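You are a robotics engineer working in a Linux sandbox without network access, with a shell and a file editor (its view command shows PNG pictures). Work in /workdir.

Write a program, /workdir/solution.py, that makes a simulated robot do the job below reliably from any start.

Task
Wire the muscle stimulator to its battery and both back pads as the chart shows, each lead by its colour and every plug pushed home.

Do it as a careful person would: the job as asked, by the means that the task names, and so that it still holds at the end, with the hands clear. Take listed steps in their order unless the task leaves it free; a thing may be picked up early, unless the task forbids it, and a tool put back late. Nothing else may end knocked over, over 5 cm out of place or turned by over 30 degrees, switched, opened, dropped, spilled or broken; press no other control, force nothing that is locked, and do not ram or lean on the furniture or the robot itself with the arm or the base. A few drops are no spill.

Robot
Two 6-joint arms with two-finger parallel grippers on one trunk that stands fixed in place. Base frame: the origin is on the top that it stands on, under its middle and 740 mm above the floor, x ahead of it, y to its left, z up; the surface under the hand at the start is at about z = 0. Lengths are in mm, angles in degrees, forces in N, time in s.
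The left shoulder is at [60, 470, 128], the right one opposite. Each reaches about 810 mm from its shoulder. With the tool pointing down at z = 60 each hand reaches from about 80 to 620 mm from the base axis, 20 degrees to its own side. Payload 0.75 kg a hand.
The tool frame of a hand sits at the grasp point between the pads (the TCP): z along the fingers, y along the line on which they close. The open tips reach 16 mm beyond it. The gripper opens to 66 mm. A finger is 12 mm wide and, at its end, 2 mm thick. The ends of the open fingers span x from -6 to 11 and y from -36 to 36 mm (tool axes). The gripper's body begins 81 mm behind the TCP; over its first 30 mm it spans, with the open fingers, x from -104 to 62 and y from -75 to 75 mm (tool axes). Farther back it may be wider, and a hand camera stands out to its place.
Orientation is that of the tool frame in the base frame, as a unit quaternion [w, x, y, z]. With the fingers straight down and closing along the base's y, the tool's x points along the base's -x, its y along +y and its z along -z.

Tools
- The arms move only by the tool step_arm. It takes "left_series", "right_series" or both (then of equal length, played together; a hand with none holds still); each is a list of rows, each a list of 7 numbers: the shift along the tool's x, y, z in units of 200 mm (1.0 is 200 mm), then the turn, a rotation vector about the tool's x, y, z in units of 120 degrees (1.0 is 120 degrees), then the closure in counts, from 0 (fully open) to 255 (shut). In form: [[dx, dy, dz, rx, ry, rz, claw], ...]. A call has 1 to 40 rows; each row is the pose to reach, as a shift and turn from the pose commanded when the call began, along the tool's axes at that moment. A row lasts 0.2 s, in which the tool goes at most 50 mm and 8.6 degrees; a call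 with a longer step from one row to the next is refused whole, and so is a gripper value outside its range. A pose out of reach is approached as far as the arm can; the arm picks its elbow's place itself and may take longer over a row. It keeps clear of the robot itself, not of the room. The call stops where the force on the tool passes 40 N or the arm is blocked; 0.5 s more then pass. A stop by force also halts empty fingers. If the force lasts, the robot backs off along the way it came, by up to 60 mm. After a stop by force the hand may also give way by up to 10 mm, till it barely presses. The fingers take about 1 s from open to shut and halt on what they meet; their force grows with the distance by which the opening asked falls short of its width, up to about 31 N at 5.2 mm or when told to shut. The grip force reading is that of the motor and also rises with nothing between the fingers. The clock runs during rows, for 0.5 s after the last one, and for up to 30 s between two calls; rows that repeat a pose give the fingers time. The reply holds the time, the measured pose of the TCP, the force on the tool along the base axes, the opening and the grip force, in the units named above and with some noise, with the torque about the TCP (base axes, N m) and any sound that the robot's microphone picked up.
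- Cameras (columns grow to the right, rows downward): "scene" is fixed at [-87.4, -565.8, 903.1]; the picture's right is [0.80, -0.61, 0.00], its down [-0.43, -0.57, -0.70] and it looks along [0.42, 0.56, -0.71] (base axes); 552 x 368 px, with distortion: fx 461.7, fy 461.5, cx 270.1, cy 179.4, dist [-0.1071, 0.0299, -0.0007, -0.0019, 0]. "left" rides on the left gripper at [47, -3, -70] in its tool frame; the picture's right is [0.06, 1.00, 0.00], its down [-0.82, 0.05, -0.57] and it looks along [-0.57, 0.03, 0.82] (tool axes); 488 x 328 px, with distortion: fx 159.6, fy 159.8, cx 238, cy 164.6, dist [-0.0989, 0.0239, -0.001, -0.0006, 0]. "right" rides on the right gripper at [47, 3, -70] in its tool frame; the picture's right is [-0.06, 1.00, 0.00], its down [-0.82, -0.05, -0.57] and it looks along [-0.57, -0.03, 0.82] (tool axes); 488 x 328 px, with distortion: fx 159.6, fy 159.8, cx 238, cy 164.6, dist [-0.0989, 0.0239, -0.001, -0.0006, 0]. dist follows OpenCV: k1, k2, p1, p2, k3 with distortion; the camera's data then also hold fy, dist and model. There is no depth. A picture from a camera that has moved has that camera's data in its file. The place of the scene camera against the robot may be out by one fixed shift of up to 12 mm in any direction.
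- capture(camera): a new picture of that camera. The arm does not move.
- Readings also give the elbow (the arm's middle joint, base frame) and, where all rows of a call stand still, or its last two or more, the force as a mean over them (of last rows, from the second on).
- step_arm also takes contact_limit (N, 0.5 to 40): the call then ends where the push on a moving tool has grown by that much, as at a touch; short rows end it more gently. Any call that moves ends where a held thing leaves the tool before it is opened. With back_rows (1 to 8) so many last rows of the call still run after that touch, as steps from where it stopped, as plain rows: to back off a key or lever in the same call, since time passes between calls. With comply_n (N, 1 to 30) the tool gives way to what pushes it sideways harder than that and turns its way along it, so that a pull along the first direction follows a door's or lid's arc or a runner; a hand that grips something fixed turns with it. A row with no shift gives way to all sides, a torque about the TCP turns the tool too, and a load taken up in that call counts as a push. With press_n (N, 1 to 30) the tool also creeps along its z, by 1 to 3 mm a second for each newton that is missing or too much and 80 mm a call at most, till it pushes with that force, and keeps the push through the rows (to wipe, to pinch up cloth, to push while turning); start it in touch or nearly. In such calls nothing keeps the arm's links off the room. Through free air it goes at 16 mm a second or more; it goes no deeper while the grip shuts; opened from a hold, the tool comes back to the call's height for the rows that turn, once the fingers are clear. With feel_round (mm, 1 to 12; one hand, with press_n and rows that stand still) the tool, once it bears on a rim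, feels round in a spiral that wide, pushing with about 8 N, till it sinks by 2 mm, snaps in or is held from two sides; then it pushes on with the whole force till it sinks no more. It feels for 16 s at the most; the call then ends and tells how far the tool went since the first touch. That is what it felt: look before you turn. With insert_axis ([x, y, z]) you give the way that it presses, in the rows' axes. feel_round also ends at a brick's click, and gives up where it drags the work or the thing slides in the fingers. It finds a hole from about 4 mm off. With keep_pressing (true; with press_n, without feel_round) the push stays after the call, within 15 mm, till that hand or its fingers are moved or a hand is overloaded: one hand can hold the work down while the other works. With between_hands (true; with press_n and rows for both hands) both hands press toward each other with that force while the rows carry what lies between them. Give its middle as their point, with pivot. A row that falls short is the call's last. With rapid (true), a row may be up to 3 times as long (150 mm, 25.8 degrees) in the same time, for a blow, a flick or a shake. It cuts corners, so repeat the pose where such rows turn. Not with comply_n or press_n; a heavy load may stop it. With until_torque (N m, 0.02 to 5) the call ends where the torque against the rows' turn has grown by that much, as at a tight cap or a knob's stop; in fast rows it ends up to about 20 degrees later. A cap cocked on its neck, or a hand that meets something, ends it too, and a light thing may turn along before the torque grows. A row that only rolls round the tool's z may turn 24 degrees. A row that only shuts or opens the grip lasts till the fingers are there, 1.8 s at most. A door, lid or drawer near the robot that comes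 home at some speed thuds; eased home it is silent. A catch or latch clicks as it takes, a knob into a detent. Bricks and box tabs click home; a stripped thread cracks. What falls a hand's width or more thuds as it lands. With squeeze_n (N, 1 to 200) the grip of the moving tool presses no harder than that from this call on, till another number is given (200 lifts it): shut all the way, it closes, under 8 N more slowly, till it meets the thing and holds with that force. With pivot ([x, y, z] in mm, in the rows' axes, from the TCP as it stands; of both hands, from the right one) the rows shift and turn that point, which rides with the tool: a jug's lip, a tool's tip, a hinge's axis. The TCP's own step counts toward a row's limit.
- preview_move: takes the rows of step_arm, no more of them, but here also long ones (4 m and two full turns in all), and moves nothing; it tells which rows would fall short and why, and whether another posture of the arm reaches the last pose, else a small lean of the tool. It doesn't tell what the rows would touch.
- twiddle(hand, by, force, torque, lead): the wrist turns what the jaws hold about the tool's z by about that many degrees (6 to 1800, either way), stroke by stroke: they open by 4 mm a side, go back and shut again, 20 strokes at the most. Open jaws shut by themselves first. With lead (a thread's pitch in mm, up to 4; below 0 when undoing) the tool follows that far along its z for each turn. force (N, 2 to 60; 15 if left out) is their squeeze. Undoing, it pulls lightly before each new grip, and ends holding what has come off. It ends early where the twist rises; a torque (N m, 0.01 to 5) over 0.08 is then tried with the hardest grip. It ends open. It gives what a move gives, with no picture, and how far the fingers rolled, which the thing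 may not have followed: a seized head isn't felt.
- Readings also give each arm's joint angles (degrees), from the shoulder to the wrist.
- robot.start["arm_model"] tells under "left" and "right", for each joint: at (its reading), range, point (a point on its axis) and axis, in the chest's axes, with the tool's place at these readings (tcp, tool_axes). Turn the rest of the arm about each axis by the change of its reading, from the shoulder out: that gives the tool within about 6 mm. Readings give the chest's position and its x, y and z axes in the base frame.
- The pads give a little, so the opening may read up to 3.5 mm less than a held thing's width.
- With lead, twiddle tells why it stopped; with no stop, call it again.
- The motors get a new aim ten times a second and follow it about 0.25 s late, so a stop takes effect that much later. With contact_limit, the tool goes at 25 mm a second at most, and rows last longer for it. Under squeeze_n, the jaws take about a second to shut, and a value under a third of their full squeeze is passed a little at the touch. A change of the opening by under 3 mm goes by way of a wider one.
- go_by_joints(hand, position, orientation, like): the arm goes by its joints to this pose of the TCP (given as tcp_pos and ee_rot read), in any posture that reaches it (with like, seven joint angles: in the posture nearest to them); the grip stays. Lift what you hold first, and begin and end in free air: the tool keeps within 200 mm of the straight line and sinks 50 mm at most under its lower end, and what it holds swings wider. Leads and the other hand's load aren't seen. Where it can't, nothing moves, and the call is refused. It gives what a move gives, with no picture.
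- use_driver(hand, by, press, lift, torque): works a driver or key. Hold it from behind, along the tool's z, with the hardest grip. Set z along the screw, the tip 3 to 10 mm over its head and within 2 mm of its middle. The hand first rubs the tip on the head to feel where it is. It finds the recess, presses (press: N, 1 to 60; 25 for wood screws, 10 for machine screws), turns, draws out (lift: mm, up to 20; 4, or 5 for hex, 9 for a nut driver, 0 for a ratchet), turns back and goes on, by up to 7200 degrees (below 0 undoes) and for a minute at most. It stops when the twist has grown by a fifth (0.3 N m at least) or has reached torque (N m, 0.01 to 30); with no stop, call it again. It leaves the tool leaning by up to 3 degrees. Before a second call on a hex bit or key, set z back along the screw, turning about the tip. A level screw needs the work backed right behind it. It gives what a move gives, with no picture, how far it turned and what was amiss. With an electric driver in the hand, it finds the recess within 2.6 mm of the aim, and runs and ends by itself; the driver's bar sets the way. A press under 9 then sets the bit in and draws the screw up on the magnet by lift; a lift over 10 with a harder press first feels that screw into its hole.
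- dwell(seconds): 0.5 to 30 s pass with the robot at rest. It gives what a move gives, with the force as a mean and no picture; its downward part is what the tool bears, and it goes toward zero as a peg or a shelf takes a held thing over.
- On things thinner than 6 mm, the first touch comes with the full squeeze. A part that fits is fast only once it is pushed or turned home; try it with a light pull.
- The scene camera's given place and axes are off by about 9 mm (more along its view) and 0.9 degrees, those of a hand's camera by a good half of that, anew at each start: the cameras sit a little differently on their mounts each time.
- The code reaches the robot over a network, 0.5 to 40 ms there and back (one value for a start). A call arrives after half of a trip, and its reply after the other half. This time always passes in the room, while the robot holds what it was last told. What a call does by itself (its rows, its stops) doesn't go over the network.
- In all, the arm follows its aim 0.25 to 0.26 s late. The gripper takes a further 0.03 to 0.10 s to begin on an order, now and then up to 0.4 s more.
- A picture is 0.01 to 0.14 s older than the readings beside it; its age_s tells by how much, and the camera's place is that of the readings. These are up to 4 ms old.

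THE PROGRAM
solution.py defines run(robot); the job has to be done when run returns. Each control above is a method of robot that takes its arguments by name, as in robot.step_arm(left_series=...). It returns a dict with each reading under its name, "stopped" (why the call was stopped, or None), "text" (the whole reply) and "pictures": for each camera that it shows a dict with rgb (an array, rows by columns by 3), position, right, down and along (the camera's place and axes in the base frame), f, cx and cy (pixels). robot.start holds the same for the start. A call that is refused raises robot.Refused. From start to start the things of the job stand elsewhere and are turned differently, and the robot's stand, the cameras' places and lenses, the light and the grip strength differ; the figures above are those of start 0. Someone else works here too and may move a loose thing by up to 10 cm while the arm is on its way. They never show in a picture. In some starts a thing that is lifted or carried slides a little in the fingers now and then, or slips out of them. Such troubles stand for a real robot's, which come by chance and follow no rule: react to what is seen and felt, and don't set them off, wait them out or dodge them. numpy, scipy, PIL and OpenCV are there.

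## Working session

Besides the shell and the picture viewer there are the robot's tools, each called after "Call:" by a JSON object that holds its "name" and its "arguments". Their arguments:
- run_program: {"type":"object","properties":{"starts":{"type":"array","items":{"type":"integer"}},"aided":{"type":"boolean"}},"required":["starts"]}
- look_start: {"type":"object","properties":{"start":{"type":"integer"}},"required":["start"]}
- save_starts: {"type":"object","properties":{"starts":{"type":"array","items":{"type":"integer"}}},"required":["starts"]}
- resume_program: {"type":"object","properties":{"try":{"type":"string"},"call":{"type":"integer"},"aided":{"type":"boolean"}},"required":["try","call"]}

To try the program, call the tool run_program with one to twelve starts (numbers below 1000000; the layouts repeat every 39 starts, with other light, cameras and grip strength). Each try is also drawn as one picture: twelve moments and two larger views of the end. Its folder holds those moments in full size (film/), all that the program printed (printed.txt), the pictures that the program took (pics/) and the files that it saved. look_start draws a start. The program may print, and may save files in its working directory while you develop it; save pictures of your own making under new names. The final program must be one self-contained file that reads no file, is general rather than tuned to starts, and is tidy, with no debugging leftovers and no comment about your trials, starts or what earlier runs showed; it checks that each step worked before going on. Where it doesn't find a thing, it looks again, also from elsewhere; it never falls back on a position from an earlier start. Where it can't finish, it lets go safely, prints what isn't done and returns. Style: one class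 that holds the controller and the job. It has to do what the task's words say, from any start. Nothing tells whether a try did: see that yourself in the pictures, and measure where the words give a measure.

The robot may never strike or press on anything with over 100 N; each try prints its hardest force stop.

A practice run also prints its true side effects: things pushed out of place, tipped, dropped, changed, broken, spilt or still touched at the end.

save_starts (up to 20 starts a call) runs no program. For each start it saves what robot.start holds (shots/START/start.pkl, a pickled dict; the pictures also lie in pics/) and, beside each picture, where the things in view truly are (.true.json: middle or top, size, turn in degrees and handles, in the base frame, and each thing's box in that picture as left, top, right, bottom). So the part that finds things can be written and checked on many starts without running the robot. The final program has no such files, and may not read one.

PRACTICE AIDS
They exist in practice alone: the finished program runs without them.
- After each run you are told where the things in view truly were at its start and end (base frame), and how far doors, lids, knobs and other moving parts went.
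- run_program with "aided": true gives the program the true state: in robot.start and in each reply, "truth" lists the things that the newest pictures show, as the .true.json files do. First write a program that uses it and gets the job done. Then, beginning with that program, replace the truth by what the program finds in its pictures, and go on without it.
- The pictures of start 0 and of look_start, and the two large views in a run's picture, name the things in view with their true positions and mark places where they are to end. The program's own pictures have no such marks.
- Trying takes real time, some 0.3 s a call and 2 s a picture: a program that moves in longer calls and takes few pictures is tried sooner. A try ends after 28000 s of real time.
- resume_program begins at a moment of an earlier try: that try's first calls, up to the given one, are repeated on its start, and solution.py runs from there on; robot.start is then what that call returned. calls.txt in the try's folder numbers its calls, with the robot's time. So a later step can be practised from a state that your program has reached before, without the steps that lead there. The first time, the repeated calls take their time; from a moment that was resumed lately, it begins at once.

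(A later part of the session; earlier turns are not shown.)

View /workdir/v/a.png

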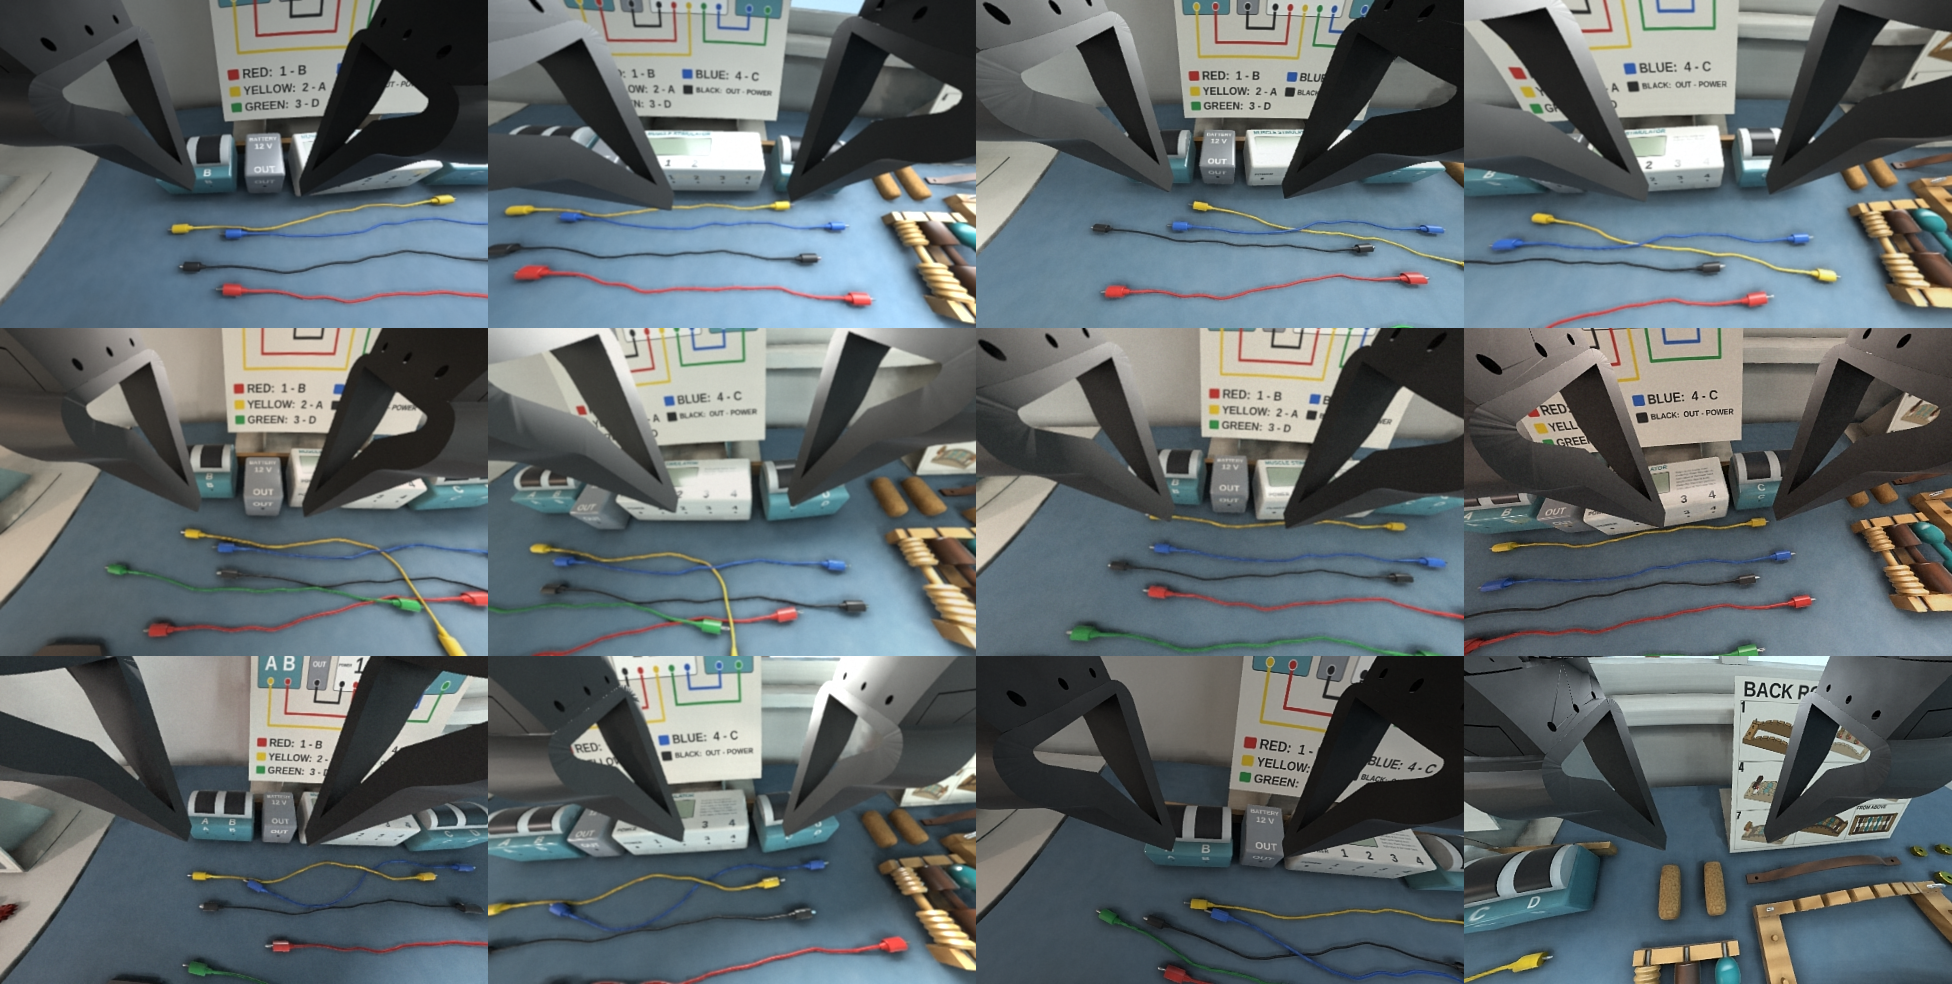

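```bash
cd /workdir && mkdir -p dev && cat > dev/base.py <<'E'
import numpy as np, pickle, time, os, sys
from scipy.spatial.transform import Rotation as Rot
def q2R(q): return Rot.from_quat([q[1],q[2],q[3],q[0]]).as_matrix()
def R2q(R):
    q=Rot.from_matrix(R).as_quat(); return [q[3],q[0],q[1],q[2]]
DOWN=np.diag([-1.,1,-1])
def ori(yaw=0,pitch=0,roll=0):
    # pitch>0: fingers point forward
    return Rot.from_euler('ZXY',[yaw,roll,-pitch],degrees=True).as_matrix()@DOWN
class X:
    def __init__(s,robot):
        s.r=robot; s.last=robot.start; s.log=[('start',{},robot.start)]; s.claw={'left':0,'right':0}
    def call(s,name,**k):
        t=time.time()
        r=getattr(s.r,name)(**k)
        s.log.append((name,k,r))
        if 'left_tcp_pos' in r: s.last=r
        s.dt=time.time()-t
        return r
    def pose(s,h): return np.array(s.last[h+'_tcp_pos']),q2R(s.last[h+'_ee_rot'])
    def rows(s,h,p=None,R=None,claw=None,v=30,w=6,hold=0,n=None):
        p0,R0=s.pose(h)
        d=np.zeros(3) if p is None else R0.T@(np.array(p)-p0)
        rv=np.zeros(3) if R is None else Rot.from_matrix(R0.T@R).as_rotvec(degrees=True)
        if claw is not None: s.claw[h]=claw
        if n is None: n=min(40-hold,int(max(1,np.ceil(np.linalg.norm(d)/v),np.ceil(np.linalg.norm(rv)/w))))
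        out=[[*(d*k/n/200),*(rv*k/n/120),s.claw[h]] for k in range(1,n+1)]
        return [[float(x) for x in r] for r in out+[out[-1]]*hold]
    def move(s,h,p=None,R=None,claw=None,v=30,w=6,hold=0,**k):
        r=s.call('step_arm',**{h+'_series':s.rows(h,p,R,claw,v,w,hold)},**k)
        s.show(h,p)
        return r
    def show(s,h,p=None):
        r=s.last
        e=Rot.from_matrix(q2R(r[h+'_ee_rot'])@DOWN).as_euler('ZXY',degrees=True)
        print(len(s.log)-1,h[0],'t',r['time_s'],'aim',None if p is None else np.round(p,1),'at',r[h+'_tcp_pos'],np.round(e,1),'F',r[h+'_ft_force'],'w',r[h+'_gripper_width'],r[h+'_gripper_force'],r['stopped'],'%.1fs'%s.dt)
    def cap(s,c): return s.call('capture',camera=c)
    def save(s): pickle.dump(s.log,open('log.pkl','wb'))
E
cat > dev/e1.py <<'E'
def run(robot):
    x=X(robot)
    print(os.getcwd(),os.path.exists('/workdir/dev'),sys.version)
    try:
        print(robot.start['truth'] and [t['name'] for t in robot.start['truth']])
        h='left'
        r=x.move(h,[300,150,150],ori()); print(r['text'],r.keys(),r['pictures'].keys())
        r=x.cap(h); print(r['text'],r.keys(),x.dt,[ (t['name'],t['centre'],t.get('yaw')) for t in r['truth'] if 'lead' not in t['name'] and 'plug' not in t['name']])
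        for p,R in [([330,130,70],ori(0,20)),([345,170,45],ori(0,20)),([345,270,45],ori(0,20)),([340,380,45],ori(0,20)),([340,440,45],ori(0,0)),([300,270,60],ori(0,50)),([300,270,130],ori(0,30)),([325,456,70],ori(90)),([325,456,30],ori(90))]:
            x.move(h,p,R,hold=1)
            r=x.cap(h); print([ (t['name'],t['centre'],t.get('yaw')) for t in r['truth'] if 'lead' not in t['name'] and 'plug' not in t['name']])
        x.cap('scene')
    finally:
        x.save()
E
cat dev/base.py dev/e1.py > solution.py
```

```text
(no output)
```

Call:
{"name": "run_program", "arguments": {"starts": [0], "aided": true}}

```text
start 0: the program ran to its end; ended at 19 s after 21 calls; force stops 0; side effects: st pad l is still touched; picture: runs/003_start0/film.png
truly, at the start (base frame, mm): green lead middle [205.0, 277.0, 3.0]; green plug middle [221.0, 541.0, 8.0], turned -3.0 degrees; green plug middle [187.0, 14.0, 8.0], turned 175.0 degrees; red lead middle [274.0, 25.0, 4.0]; red plug middle [281.0, 274.0, 11.0], turned 162.0 degrees; red plug middle [326.0, -229.0, 8.0], turned 11.0 degrees; black lead middle [241.0, 213.0, 3.0]; black plug middle [257.0, 474.0, 8.0], turned 0.0 degrees; black plug middle [242.0, -47.0, 8.0], turned -169.0 degrees; blue lead middle [283.0, 97.0, 3.0]; blue plug middle [262.0, 358.0, 8.0], turned -166.0 degrees; blue plug middle [266.0, -163.0, 8.0], turned 6.0 degrees; yellow lead middle [324.0, 192.0, 3.0]; yellow plug middle [325.0, 456.0, 8.0], turned 179.0 degrees; yellow plug middle [326.0, -72.0, 8.0], turned 1.0 degrees; left back pad middle [430.0, 412.0, 48.0], turned -94.0 degrees
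truly, at the end (base frame, mm): green lead middle [205.0, 277.0, 3.0]; green plug middle [221.0, 541.0, 8.0], turned -3.0 degrees; green plug middle [187.0, 14.0, 8.0], turned 175.0 degrees; red lead middle [274.0, 25.0, 4.0]; red plug middle [281.0, 274.0, 11.0], turned 162.0 degrees; red plug middle [326.0, -229.0, 8.0], turned 11.0 degrees; black lead middle [241.0, 213.0, 3.0]; black plug middle [257.0, 474.0, 8.0], turned 0.0 degrees; black plug middle [242.0, -47.0, 8.0], turned -169.0 degrees; blue lead middle [283.0, 97.0, 3.0]; blue plug middle [262.0, 358.0, 8.0], turned -166.0 degrees; blue plug middle [266.0, -163.0, 8.0], turned 6.0 degrees; yellow lead middle [324.0, 192.0, 3.0]; yellow plug middle [325.0, 456.0, 8.0], turned 179.0 degrees; yellow plug middle [326.0, -72.0, 8.0], turned 1.0 degrees; left back pad middle [430.0, 412.0, 48.0], turned -94.0 degrees
ight_tcp_pos: [395.2, -469.0, 240.5]
right_ee_rot: [-0.01, 0.0, 1.0, -0.002]
right_ft_force: [0.5, 0.0, 0.6]
right_torque: [0.04, 0.05, -0.01]
right_gripper_width: 66.1
right_gripper_force: 0.0
right_joint angles: [0.3, -3.8, 0.0, 92.2, -0.2, 92.9, 0.2]
right_elbow: [99.1, -470.1, 430.9]
left joints allow a turn about the tool's z of: [220.0, -120.0]
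chest position: [-0.1, -0.2, 127.9]
chest axes: [[1.0, 0.0, 0.0], [0.0, 1.0, 0.0], [0.0, 0.0, 1.0]] dict_keys(['stopped', 'text', 'time_s', 'left_tcp_pos', 'left_ee_rot', 'left_ft_force', 'left_torque', 'left_gripper_width', 'left_gripper_force', 'left_joint angles', 'left_elbow', 'right_tcp_pos', 'right_ee_rot', 'right_ft_force', 'right_torque', 'right_gripper_width', 'right_gripper_force', 'right_joint angles', 'right_elbow', "left joints allow a turn about the tool's z of", 'chest position', 'chest axes', 'truth', 'pictures']) dict_keys([])
taken dict_keys(['stopped', 'text', 'taken', 'truth', 'pictures']) 1.0245556831359863 [('muscle stimulator', [435.0, 94.0, 43.0], -90.0)]
3 l t 3.7 aim [330 130  70] at [336.0, 125.9, 75.9] [  0.7  -0.7 -20.9] F [0.9, -0.6, 3.3] w 66.1 0.1 None 1.5s
[('muscle stimulator', [435.0, 94.0, 43.0], -90.0)]
5 l t 4.8 aim [345 170  45] at [339.3, 169.6, 37.3] [  0.1   0.6 -19.3] F [4.0, -7.2, -2.4] w 66.1 0.1 None 0.9s
[('muscle stimulator', [435.0, 94.0, 43.0], -90.0)]
7 l t 6.6 aim [345 270  45] at [346.9, 268.6, 45.6] [ -0.6  -0.1 -20. ] F [5.6, -6.3, -0.6] w 66.1 0.0 None 1.4s
[('battery box', [432.0, 273.0, 40.0], -94.0)]
9 l t 8.2 aim [340 380  45] at [339.8, 378.8, 45.3] [  0.4  -0.5 -20. ] F [6.2, -4.8, -2.0] w 66.1 0.0 None 1.2s
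[('left back pad', [430.0, 412.0, 48.0], -94.0)]
11 l t 9.7 aim [340 440  45] at [337.0, 438.6, 47.1] [-0.2 -0.5 -0.1] F [-6.5, -0.1, -0.8] w 66.1 0.1 None 1.4s
[('left back pad', [430.0, 412.0, 48.0], -94.0)]
13 l t 12.3 aim [300 270  60] at [303.3, 277.3, 56.4] [  0.2   0.9 -50.2] F [-1.1, 6.0, 2.3] w 66.1 0.1 None 2.4s
[('battery box', [432.0, 273.0, 40.0], -94.0)]
15 l t 13.8 aim [300 270 130] at [298.7, 268.3, 125.7] [ -0.3   0.6 -29.5] F [-0.6, 0.1, -5.2] w 66.1 0.1 None 1.3s
[('battery box', [432.0, 273.0, 40.0], -94.0)]
17 l t 17.8 aim [325 456  70] at [323.8, 450.4, 72.9] [89.4 -0.3  1.1] F [-6.4, 0.3, -0.9] w 66.1 0.0 None 3.3s
[('left back pad', [430.0, 412.0, 48.0], -94.0)]
19 l t 18.9 aim [325 456  30] at [329.7, 455.3, 41.4] [90.  -1.1  0.6] F [-14.2, 0.9, 28.5] w 62.9 0.0 None 1.3s
[('left back pad', [430.0, 412.0, 48.0], -94.0)]
```

```bash
cd /workdir; ls runs/003_start0 runs/003_start0/pics runs/003_start0/film; head -c 900 runs/003_start0/printed.txt; head -5 runs/003_start0/calls.txt | cut -c1-300; cat > dev/mont.py <<'E'
import cv2,numpy as np,sys,glob
def mont(ims,cols=3,out='/workdir/v/a.png',scale=1,labels=None):
    h=max(i.shape[0] for i in ims); w=max(i.shape[1] for i in ims)
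    o=[]
    for k,i in enumerate(ims):
        if i.ndim==2: i=np.dstack([i]*3)
        c=np.zeros((h,w,3),np.uint8); c[:i.shape[0],:i.shape[1]]=i
        if scale!=1: c=cv2.resize(c,None,fx=scale,fy=scale,interpolation=cv2.INTER_CUBIC)
        if labels: 
            cv2.putText(c,str(labels[k]),(3,14),0,0.5,(0,0,0),3);cv2.putText(c,str(labels[k]),(3,14),0,0.5,(0,255,255),1)
        o.append(c)
    while len(o)%cols: o.append(o[0]*0)
    cv2.imwrite(out,np.vstack([np.hstack(o[j:j+cols]) for j in range(0,len(o),cols)]))
if __name__=='__main__':
    fs=sys.argv[3:]
    mont([cv2.imread(f) if 'scene' in f or 'film' in f else cv2.imread(f)[::-1,::-1] for f in fs],int(sys.argv[1]),scale=float(sys.argv[2]),labels=[f.split('/')[-1][:-4] for f in fs])
E
python3 dev/mont.py 4 1 runs/003_start0/pics/*left.png runs/003_start0/pics/*scene.png
```

```text
runs/003_start0:
calls.txt
film
film.png
log.pkl
pics
printed.txt
solution.py

runs/003_start0/film:
00_0s.png
01_0s.png
02_7s.png
03_7s.png
04_12s.png
05_12s.png
06_18s.png
07_18s.png
08_19s.png
09_19s.png
10_19s.png
11_19s.png

runs/003_start0/pics:
000_left.json
000_left.png
000_right.json
000_right.png
000_scene.json
000_scene.png
002_left.json
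002_left.png
004_left.json
004_left.png
006_left.json
006_left.png
009_left.json
009_left.png
011_left.json
011_left.png
013_left.json
013_left.png
016_left.json
016_left.png
018_left.json
018_left.png
021_left.json
021_left.png
023_left.json
023_left.png
024_scene.json
024_scene.png
/workdir/runs/003_start0 True 3.13.15 (main, Aug  5 2026, 12:25:43) [GCC 15.3.0]
['green lead', 'green plug', 'green plug', 'red lead', 'red plug', 'red plug', 'black lead', 'black plug', 'black plug', 'blue lead', 'blue plug', 'blue plug', 'yellow lead', 'yellow plug', 'yellow plug', 'left back pad']
1 l t 2.1 aim [300 150 150] at [299.2, 154.5, 148.3] [-0.3  0.8  0.3] F [-4.4, 7.2, -2.1] w 66.1 0.0 None 1.8s
time_s: 2.1
left_tcp_pos: [299.2, 154.5, 148.3]
left_ee_rot: [-0.003, 0.003, 1.0, 0.007]
left_ft_force: [-4.4, 7.2, -2.1]
left_torque: [0.07, 0.07, -0.09]
left_gripper_width: 66.1
left_gripper_force: 0.0
left_joint angles: [52.9, 9.2, 0.0, 93.7, -0.2, 78.0, 52.6]
left_elbow: [123.9, 385.0, 415.1]
right_tcp_pos: [395.2, -469.0, 240.5]
right_ee_rot: [-0.01, 0.0, 1.0, -0.002]
right_ft_force: [0.5, 0.0, 0.6]
right_torque: [0.04, 0.05, -0.01]
right_gripper_width: 66.1
right_gripper_forc1 2.1 s step_arm
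2 2.2 s capture
3 3.7 s step_arm
4 3.7 s capture
5 4.8 s step_arm
```

View /workdir/v/a.png

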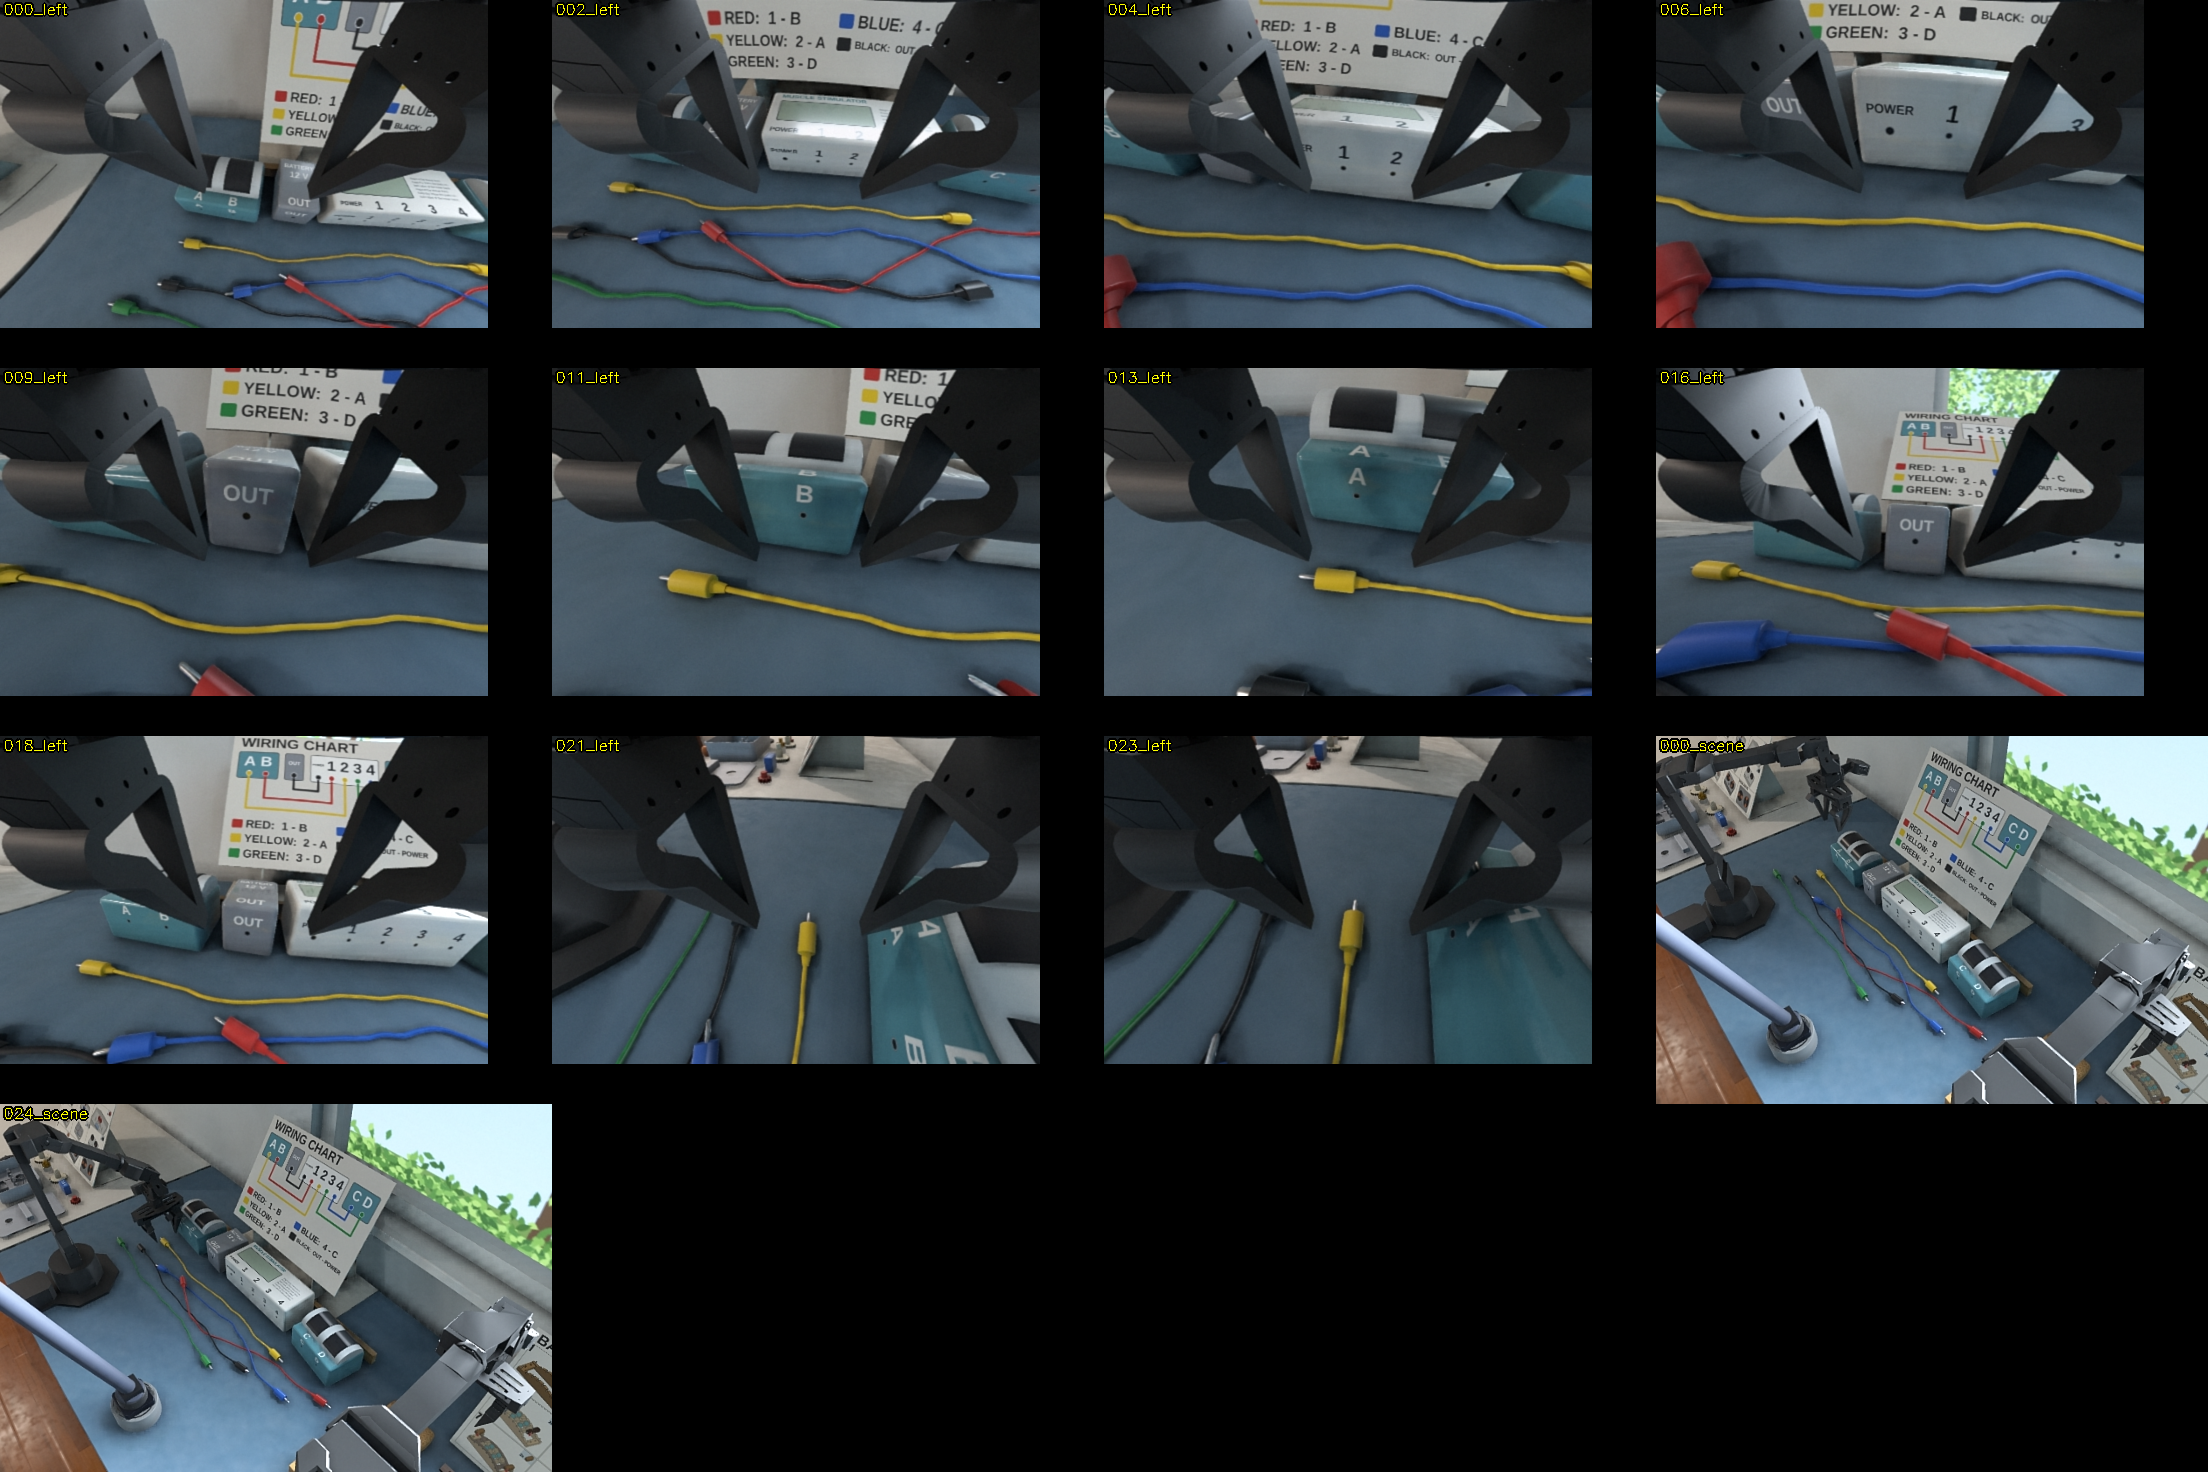

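View /workdir/runs/003_start0/film.png

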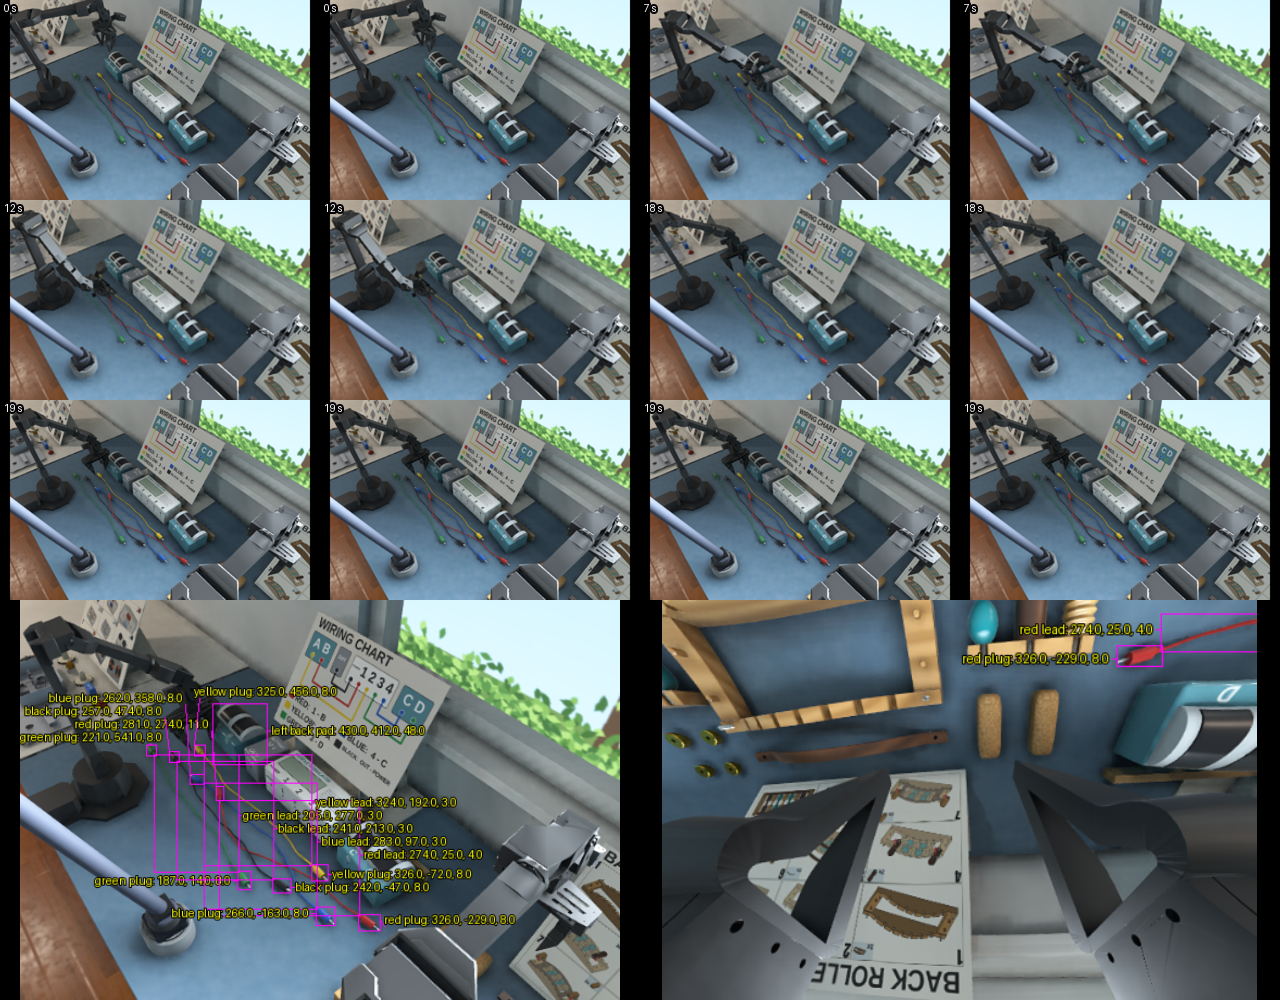

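```bash
cd /workdir && cat > dev/cam.py <<'E'
import numpy as np,cv2,pickle
from scipy.spatial.transform import Rotation as Rot
def K(p): return np.array([[p['f'],0,p['cx']],[0,p['fy'],p['cy']],[0,0,1.]])
def camR(p):
    R=np.column_stack([p['right'],p['down'],p['along']]); u,_,v=np.linalg.svd(R); return u@v
def proj(p,P,R=None,t=None):
    R=camR(p) if R is None else R; t=p['position'] if t is None else t
    c=(np.asarray(P,float)-t)@R
    x=c[...,0]/c[...,2]; y=c[...,1]/c[...,2]; r2=x*x+y*y
    k1,k2,p1,p2,k3=p['dist']; d=1+k1*r2+k2*r2*r2
    xd=x*d+2*p1*x*y+p2*(r2+2*x*x); yd=y*d+p1*(r2+2*y*y)+2*p2*x*y
    return np.stack([p['f']*xd+p['cx'],p['fy']*yd+p['cy']],-1)
def ray(p,uv):
    n=cv2.undistortPointsIter(np.asarray(uv,float).reshape(-1,1,2),K(p),np.array(p['dist']),None,None,(3,50,1e-9)).reshape(-1,2)
    return np.column_stack([n,np.ones(len(n))])
def q2R(q): return Rot.from_quat([q[1],q[2],q[3],q[0]]).as_matrix()
def pics(log):
    last=None
    for i,(n,k,r) in enumerate(log):
        if 'left_tcp_pos' in r: last=r
        for c,p in r.get('pictures',{}).items():
            yield i,c,p,last,r.get('truth')
E
cat > dev/t1.py <<'E'
from cam import *
log=pickle.load(open('/workdir/runs/003_start0/log.pkl','rb'))
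print(log[2][2]['truth'][:3], log[2][2]['truth'][-1]); print(log[1][2]['truth'][1]); print(log[0][2]['truth'][1])
print({k:v for k,v in log[2][2]['pictures']['left'].items() if k!='rgb'})
for i,c,p,last,tr in pics(log):
    if c=='left':
        R=q2R(last['left_ee_rot']); print(i,np.round(R.T@(p['position']-last['left_tcp_pos']),1),np.round(Rot.from_matrix(R.T@camR(p)).as_rotvec(degrees=True),2),last['left_joint angles'],p['age_s'])
E
cd dev && python3 t1.py
```

```text
[{'name': 'green lead', 'centre': [205.0, 277.0, 3.0], 'corners': [[188.0, 38.0, 8.0], [188.0, 38.0, 8.0], [219.0, 517.0, 8.0], [219.0, 517.0, 8.0]], 'top_z': 8.0}, {'name': 'green plug', 'centre': [221.0, 541.0, 8.0], 'size': [16.0, 16.0, 52.0], 'yaw': -3.0, 'tilt': 90, 'foot_top_z': [-1.0, 17.0]}, {'name': 'green plug', 'centre': [187.0, 14.0, 8.0], 'size': [16.0, 16.0, 52.0], 'yaw': 175.0, 'tilt': 90, 'foot_top_z': [-1.0, 17.0]}] {'name': 'muscle stimulator', 'centre': [435.0, 94.0, 43.0], 'size': [250.0, 100.0, 85.0], 'yaw': -90.0, 'tilt': 0, 'foot_top_z': [0.0, 85.0]}
{'name': 'green plug', 'centre': [221.0, 541.0, 8.0], 'size': [16.0, 16.0, 52.0], 'yaw': -3.0, 'tilt': 90, 'foot_top_z': [-1.0, 17.0]}
{'name': 'green plug', 'centre': [221.0, 541.0, 8.0], 'size': [16.0, 16.0, 52.0], 'yaw': -3.0, 'tilt': 90, 'foot_top_z': [-1.0, 17.0]}
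{'position': array([251.4, 151.2, 218.4]), 'right': array([-0.0564,  0.9983,  0.0142]), 'down': array([0.8211, 0.0382, 0.5695]), 'along': array([ 0.5681,  0.0438, -0.8218]), 'f': 159.6, 'cx': 238.0, 'cy': 164.6, 'fy': 159.8, 'dist': array([-0.0989,  0.0239, -0.001 , -0.0006,  0.    ]), 'model': 'radial', 'age_s': 0.113}
0 [ 48.5  -2.3 -70.4] [-28.06 -26.35  83.55] [22.8, -9.1, 0.0, 96.5, 0.0, 93.7, 22.7] 0.121
2 [ 48.2  -2.6 -69.9] [-28.04 -26.35  83.5 ] [52.9, 9.2, 0.0, 93.7, -0.2, 78.0, 52.6] 0.113
4 [ 47.7  -2.1 -70.3] [-28.06 -26.38  83.56] [59.1, 14.7, 0.0, 103.2, -22.2, 52.8, 72.0] 0.095
6 [ 47.9  -2.6 -70.5] [-28.1  -26.34  83.57] [54.8, 13.8, 0.0, 112.9, -23.1, 44.7, 70.1] 0.121
8 [ 47.9  -2.6 -70.6] [-28.08 -26.31  83.52] [42.5, 1.4, 0.0, 128.7, -22.3, 36.8, 58.4] 0.103
10 [ 48.1  -2.1 -70.6] [-28.05 -26.28  83.72] [23.1, -9.9, 0.0, 142.0, -14.8, 30.2, 35.1] 0.119
12 [ 48.3  -2.5 -70.4] [-28.09 -26.28  83.55] [6.2, -3.4, 0.0, 131.3, 0.5, 52.0, 5.6] 0.101
14 [ 47.6  -2.4 -70.9] [-28.08 -26.35  83.62] [65.2, -3.0, 0.0, 148.2, -81.0, 45.3, 131.5] 0.092
16 [ 47.9  -2.  -70.6] [-28.1  -26.37  83.63] [55.4, -15.4, 0.0, 131.9, -31.9, 50.6, 72.6] 0.118
18 [ 46.9  -2.  -70.4] [-28.2  -26.35  83.63] [3.4, -9.3, 0.0, 131.8, 1.4, 57.2, 91.9] 0.109
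20 [ 46.7  -2.1 -70.4] [-28.11 -26.44  83.6 ] [2.7, -4.7, 0.0, 134.2, 0.8, 49.3, 92.1] 0.101
```

```bash
cd /workdir && cat > dev/kin.py <<'E'
import numpy as np
from scipy.spatial.transform import Rotation as Rot
J=[0,1,3,4,5,6]
def rot(v):
    th=np.linalg.norm(v)
    if th<1e-12: return np.eye(3)
    k=v/th; Kx=np.array([[0,-k[2],k[1]],[k[2],0,-k[0]],[-k[1],k[0],0]])
    return np.eye(3)+np.sin(th)*Kx+(1-np.cos(th))*Kx@Kx
class Kin:
    def __init__(s,m):
        s.at=np.radians(np.array(m['at'])[J]); s.pt=np.array(m['point'])[J]+[0,0,128]; s.ax=np.array(m['axis'])[J]
        s.ax/=np.linalg.norm(s.ax,axis=1)[:,None]
        s.tcp=np.array(m['tcp'])+[0,0,128]; u,_,v=np.linalg.svd(np.array(m['tool_axes']).T); s.R=u@v
    def fk(s,q,full=False):
        R=np.eye(3); t=np.zeros(3); A=[];P=[]
        for a,p,d in zip(s.ax,s.pt,q-s.at):
            A.append(R@a);P.append(R@p+t)
            r=rot(a*d); t=R@(p-r@p)+t; R=R@r
        if full: return R@s.tcp+t,R@s.R,np.array(A),np.array(P)
        return R@s.tcp+t,R@s.R
    def jac(s,q):
        p,R,A,P=s.fk(q,True)
        return np.vstack([np.cross(A,p-P).T,A.T])
    def ik(s,p,R,q):
        q=q.copy()
        for _ in range(30):
            p0,R0=s.fk(q); e=np.r_[p-p0,Rot.from_matrix(R@R0.T).as_rotvec()]
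            d=np.linalg.solve(s.jac(q),e); m=np.abs(d).max()
            q+=d*min(1,0.3/max(m,1e-12))
            if m<1e-7: break
        return q
E
cat > dev/e2.py <<'E'
class C(X):
    def sync(s,h,p,R):
        s.call('go_by_joints',hand=h,position=[float(v) for v in p],orientation=[float(v) for v in R2q(R)])
        s.cmd[h]=(np.array(p,float),R); s.log[-1][1]['cmd']=dict(s.cmd)
    def go(s,aims,v=35,w=7,hold=1,**k):
        D={};n=1
        for h,(p,R) in aims.items():
            p0,R0=s.cmd[h]
            d=R0.T@(np.array(p)-p0); rv=Rot.from_matrix(R0.T@R).as_rotvec(degrees=True)
            D[h]=(d,rv); n=int(max(n,np.ceil(np.linalg.norm(d)/v),np.ceil(np.linalg.norm(rv)/w)))
        n=min(n,40-hold)
        a={h+'_series':[[float(x) for x in [*(d*min(j,n)/n/200),*(rv*min(j,n)/n/120),s.claw[h]]] for j in range(1,n+1+hold)] for h,(d,rv) in D.items()}
        r=s.call('step_arm',**a,**k)
        for h,(p,R) in aims.items(): s.cmd[h]=(np.array(p,float),R)
        s.log[-1][1]['cmd']=dict(s.cmd)
        if r['stopped']: print(len(s.log)-1,r['stopped'])
        return r
E
cat > dev/e3.py <<'E'
def run(robot):
    x=C(robot); x.cmd={}
    rng=np.random.default_rng(int(robot.start['left_tcp_pos'][0]*10))
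    try:
        x.sync('left',[280,300,200],ori()); x.sync('right',[280,-300,200],ori())
        def both(L,R_):
            x.go({'left':(L[:3],ori(*L[3:])),'right':(R_[:3],ori(*R_[3:]))},hold=2); x.cap('left'); x.cap('right')
        both([280,300,200,0,0,0],[280,-300,200,0,0,0])
        both([300,250,170,0,50,0],[300,-200,170,0,50,0])
        for c in (60,120,160,195,255,0):
            x.claw={'left':c,'right':c}
            x.go({h:x.cmd[h] for h in x.cmd},hold=5); x.cap('left'); x.cap('right')
        for yl,yr in [(420,20),(330,-40),(240,-120),(160,-200),(80,-270),(0,-340)]:
            for xx,z,pt in [(300,140,50),(320,55,30),(310,60,0),(250,110,15)]:
                j=lambda: rng.uniform(-1,1,6)*[10,20,5,25 if z>100 else 6,5,12 if z>100 else 4]
                both(np.array([xx,yl,z,0,pt,0])+j(),np.array([xx,yr,z,0,pt,0])+j())
        both([260,200,110,60,20,0],[260,-200,110,-60,20,0])
        both([260,200,110,90,10,0],[260,-200,110,-90,10,0])
        both([260,300,110,0,10,0],[260,-300,110,0,10,0])
        both([260,300,110,-60,20,0],[260,-300,110,60,20,0])
        both([300,250,60,0,20,0],[300,-120,60,0,20,0])
        base=dict(x.cmd)
        for k in range(24):
            sc=[1,2,4,8][k%4]
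            x.go({h:(base[h][0]+rng.normal(size=3)*sc,Rot.from_rotvec(rng.normal(size=3)*sc*0.3,degrees=True).as_matrix()@base[h][1]) for h in base},hold=0)
            if k%6==5: x.call('dwell',seconds=1.0)
    finally:
        x.save()
E
cat dev/base.py dev/e2.py dev/e3.py > solution.py
```

```text
(no output)
```

Call:
{"name": "run_program", "arguments": {"starts": [0,2,21], "aided": true}}

```text
start 0: the program ran to its end; ended at 105 s after 141 calls; force stops 0; side effects: none; picture: runs/004_start0/film.png
truly, at the start (base frame, mm): green lead middle [205.0, 277.0, 3.0]; green plug middle [221.0, 541.0, 8.0], turned -3.0 degrees; green plug middle [187.0, 14.0, 8.0], turned 175.0 degrees; red lead middle [274.0, 25.0, 4.0]; red plug middle [281.0, 274.0, 11.0], turned 162.0 degrees; red plug middle [326.0, -229.0, 8.0], turned 11.0 degrees; black lead middle [241.0, 213.0, 3.0]; black plug middle [257.0, 474.0, 8.0], turned 0.0 degrees; black plug middle [242.0, -47.0, 8.0], turned -169.0 degrees; blue lead middle [283.0, 97.0, 3.0]; blue plug middle [262.0, 358.0, 8.0], turned -166.0 degrees; blue plug middle [266.0, -163.0, 8.0], turned 6.0 degrees; yellow lead middle [324.0, 192.0, 3.0]; yellow plug middle [325.0, 456.0, 8.0], turned 179.0 degrees; yellow plug middle [326.0, -72.0, 8.0], turned 1.0 degrees; left back pad middle [430.0, 412.0, 48.0], turned -94.0 degrees
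truly, at the end (base frame, mm): green lead middle [205.0, 277.0, 3.0]; green plug middle [221.0, 541.0, 8.0], turned -3.0 degrees; green plug middle [187.0, 14.0, 8.0], turned 175.0 degrees; red lead middle [274.0, 25.0, 4.0]; red plug middle [281.0, 274.0, 11.0], turned 162.0 degrees; red plug middle [326.0, -229.0, 8.0], turned 11.0 degrees; black lead middle [241.0, 213.0, 3.0]; black plug middle [257.0, 474.0, 8.0], turned 0.0 degrees; black plug middle [242.0, -47.0, 8.0], turned -169.0 degrees; blue lead middle [283.0, 97.0, 3.0]; blue plug middle [262.0, 358.0, 8.0], turned -166.0 degrees; blue plug middle [266.0, -163.0, 8.0], turned 6.0 degrees; yellow lead middle [324.0, 192.0, 3.0]; yellow plug middle [325.0, 456.0, 8.0], turned 179.0 degrees; yellow plug middle [326.0, -72.0, 8.0], turned 1.0 degrees; right back pad middle [419.0, -144.0, 48.0], turned -98.0 degrees

start 2: the program ran to its end; ended at 109 s after 141 calls; force stops 0; side effects: none; picture: runs/004_start2/film.png
truly, at the start (base frame, mm): green lead middle [218.0, 43.0, 3.0]; green plug middle [211.0, 307.0, 8.0], turned 2.0 degrees; green plug middle [225.0, -221.0, 8.0], turned -179.0 degrees; red lead middle [239.0, -106.0, 3.0]; red plug middle [243.0, 158.0, 8.0], turned 0.0 degrees; red plug middle [232.0, -370.0, 8.0], turned 178.0 degrees; black lead middle [283.0, 17.0, 3.0]; black plug middle [275.0, 279.0, 8.0], turned 2.0 degrees; black plug middle [289.0, -245.0, 8.0], turned -179.0 degrees; blue lead middle [332.0, -54.0, 3.0]; blue plug middle [333.0, 210.0, 8.0], turned 179.0 degrees; blue plug middle [333.0, -318.0, 8.0], turned 1.0 degrees; yellow lead middle [378.0, -53.0, 3.0]; yellow plug middle [371.0, 211.0, 8.0], turned -179.0 degrees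; yellow plug middle [388.0, -316.0, 8.0], turned 3.0 degrees; battery box middle [485.0, 128.0, 40.0], turned -90.0 degrees
truly, at the end (base frame, mm): green lead middle [218.0, 43.0, 3.0]; green plug middle [211.0, 307.0, 8.0], turned 2.0 degrees; green plug middle [225.0, -221.0, 8.0], turned -179.0 degrees; red lead middle [239.0, -106.0, 3.0]; red plug middle [243.0, 158.0, 8.0], turned 0.0 degrees; red plug middle [232.0, -370.0, 8.0], turned 178.0 degrees; black lead middle [283.0, 17.0, 3.0]; black plug middle [275.0, 279.0, 8.0], turned 2.0 degrees; black plug middle [289.0, -245.0, 8.0], turned -179.0 degrees; blue lead middle [332.0, -54.0, 3.0]; blue plug middle [333.0, 210.0, 8.0], turned 179.0 degrees; blue plug middle [333.0, -318.0, 8.0], turned 1.0 degrees; yellow lead middle [378.0, -53.0, 3.0]; yellow plug middle [371.0, 211.0, 8.0], turned -179.0 degrees; yellow plug middle [388.0, -316.0, 8.0], turned 3.0 degrees; left back pad middle [474.0, 262.0, 48.0], turned -80.0 degrees

start 21: the program ran to its end; ended at 105 s after 141 calls; force stops 0; side effects: none; picture: runs/004_start21/film.png
truly, at the start (base frame, mm): green lead middle [185.0, -39.0, 3.0]; green plug middle [202.0, 225.0, 8.0], turned -3.0 degrees; green plug middle [166.0, -302.0, 8.0], turned 175.0 degrees; red lead middle [273.0, -36.0, 3.0]; red plug middle [253.0, 227.0, 8.0], turned 4.0 degrees; red plug middle [292.0, -297.0, 8.0], turned -177.0 degrees; black lead middle [269.0, 96.0, 3.0]; black plug middle [264.0, 357.0, 8.0], turned 2.0 degrees; black plug middle [262.0, -165.0, 8.0], turned 179.0 degrees; blue lead middle [325.0, -2.0, 3.0]; blue plug middle [310.0, 262.0, 8.0], turned -177.0 degrees; blue plug middle [343.0, -265.0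, 8.0], turned 4.0 degrees; yellow lead middle [348.0, 96.0, 3.0]; yellow plug middle [337.0, 360.0, 8.0], turned -178.0 degrees; yellow plug middle [361.0, -168.0, 8.0], turned 4.0 degrees; muscle stimulator middle [485.0, -6.0, 43.0], turned -90.0 degrees
truly, at the end (base frame, mm): green lead middle [185.0, -39.0, 3.0]; green plug middle [202.0, 225.0, 8.0], turned -3.0 degrees; green plug middle [166.0, -302.0, 8.0], turned 175.0 degrees; red lead middle [273.0, -36.0, 3.0]; red plug middle [253.0, 227.0, 8.0], turned 4.0 degrees; red plug middle [292.0, -297.0, 8.0], turned -177.0 degrees; black lead middle [269.0, 96.0, 3.0]; black plug middle [264.0, 357.0, 8.0], turned 2.0 degrees; black plug middle [262.0, -165.0, 8.0], turned 179.0 degrees; blue lead middle [325.0, -2.0, 3.0]; blue plug middle [310.0, 262.0, 8.0], turned -177.0 degrees; blue plug middle [343.0, -265.0, 8.0], turned 4.0 degrees; yellow lead middle [348.0, 96.0, 3.0]; yellow plug middle [337.0, 360.0, 8.0], turned -178.0 degrees; yellow plug middle [361.0, -168.0, 8.0], turned 4.0 degrees; left back pad middle [467.0, 328.0, 48.0], turned -80.0 degrees
```

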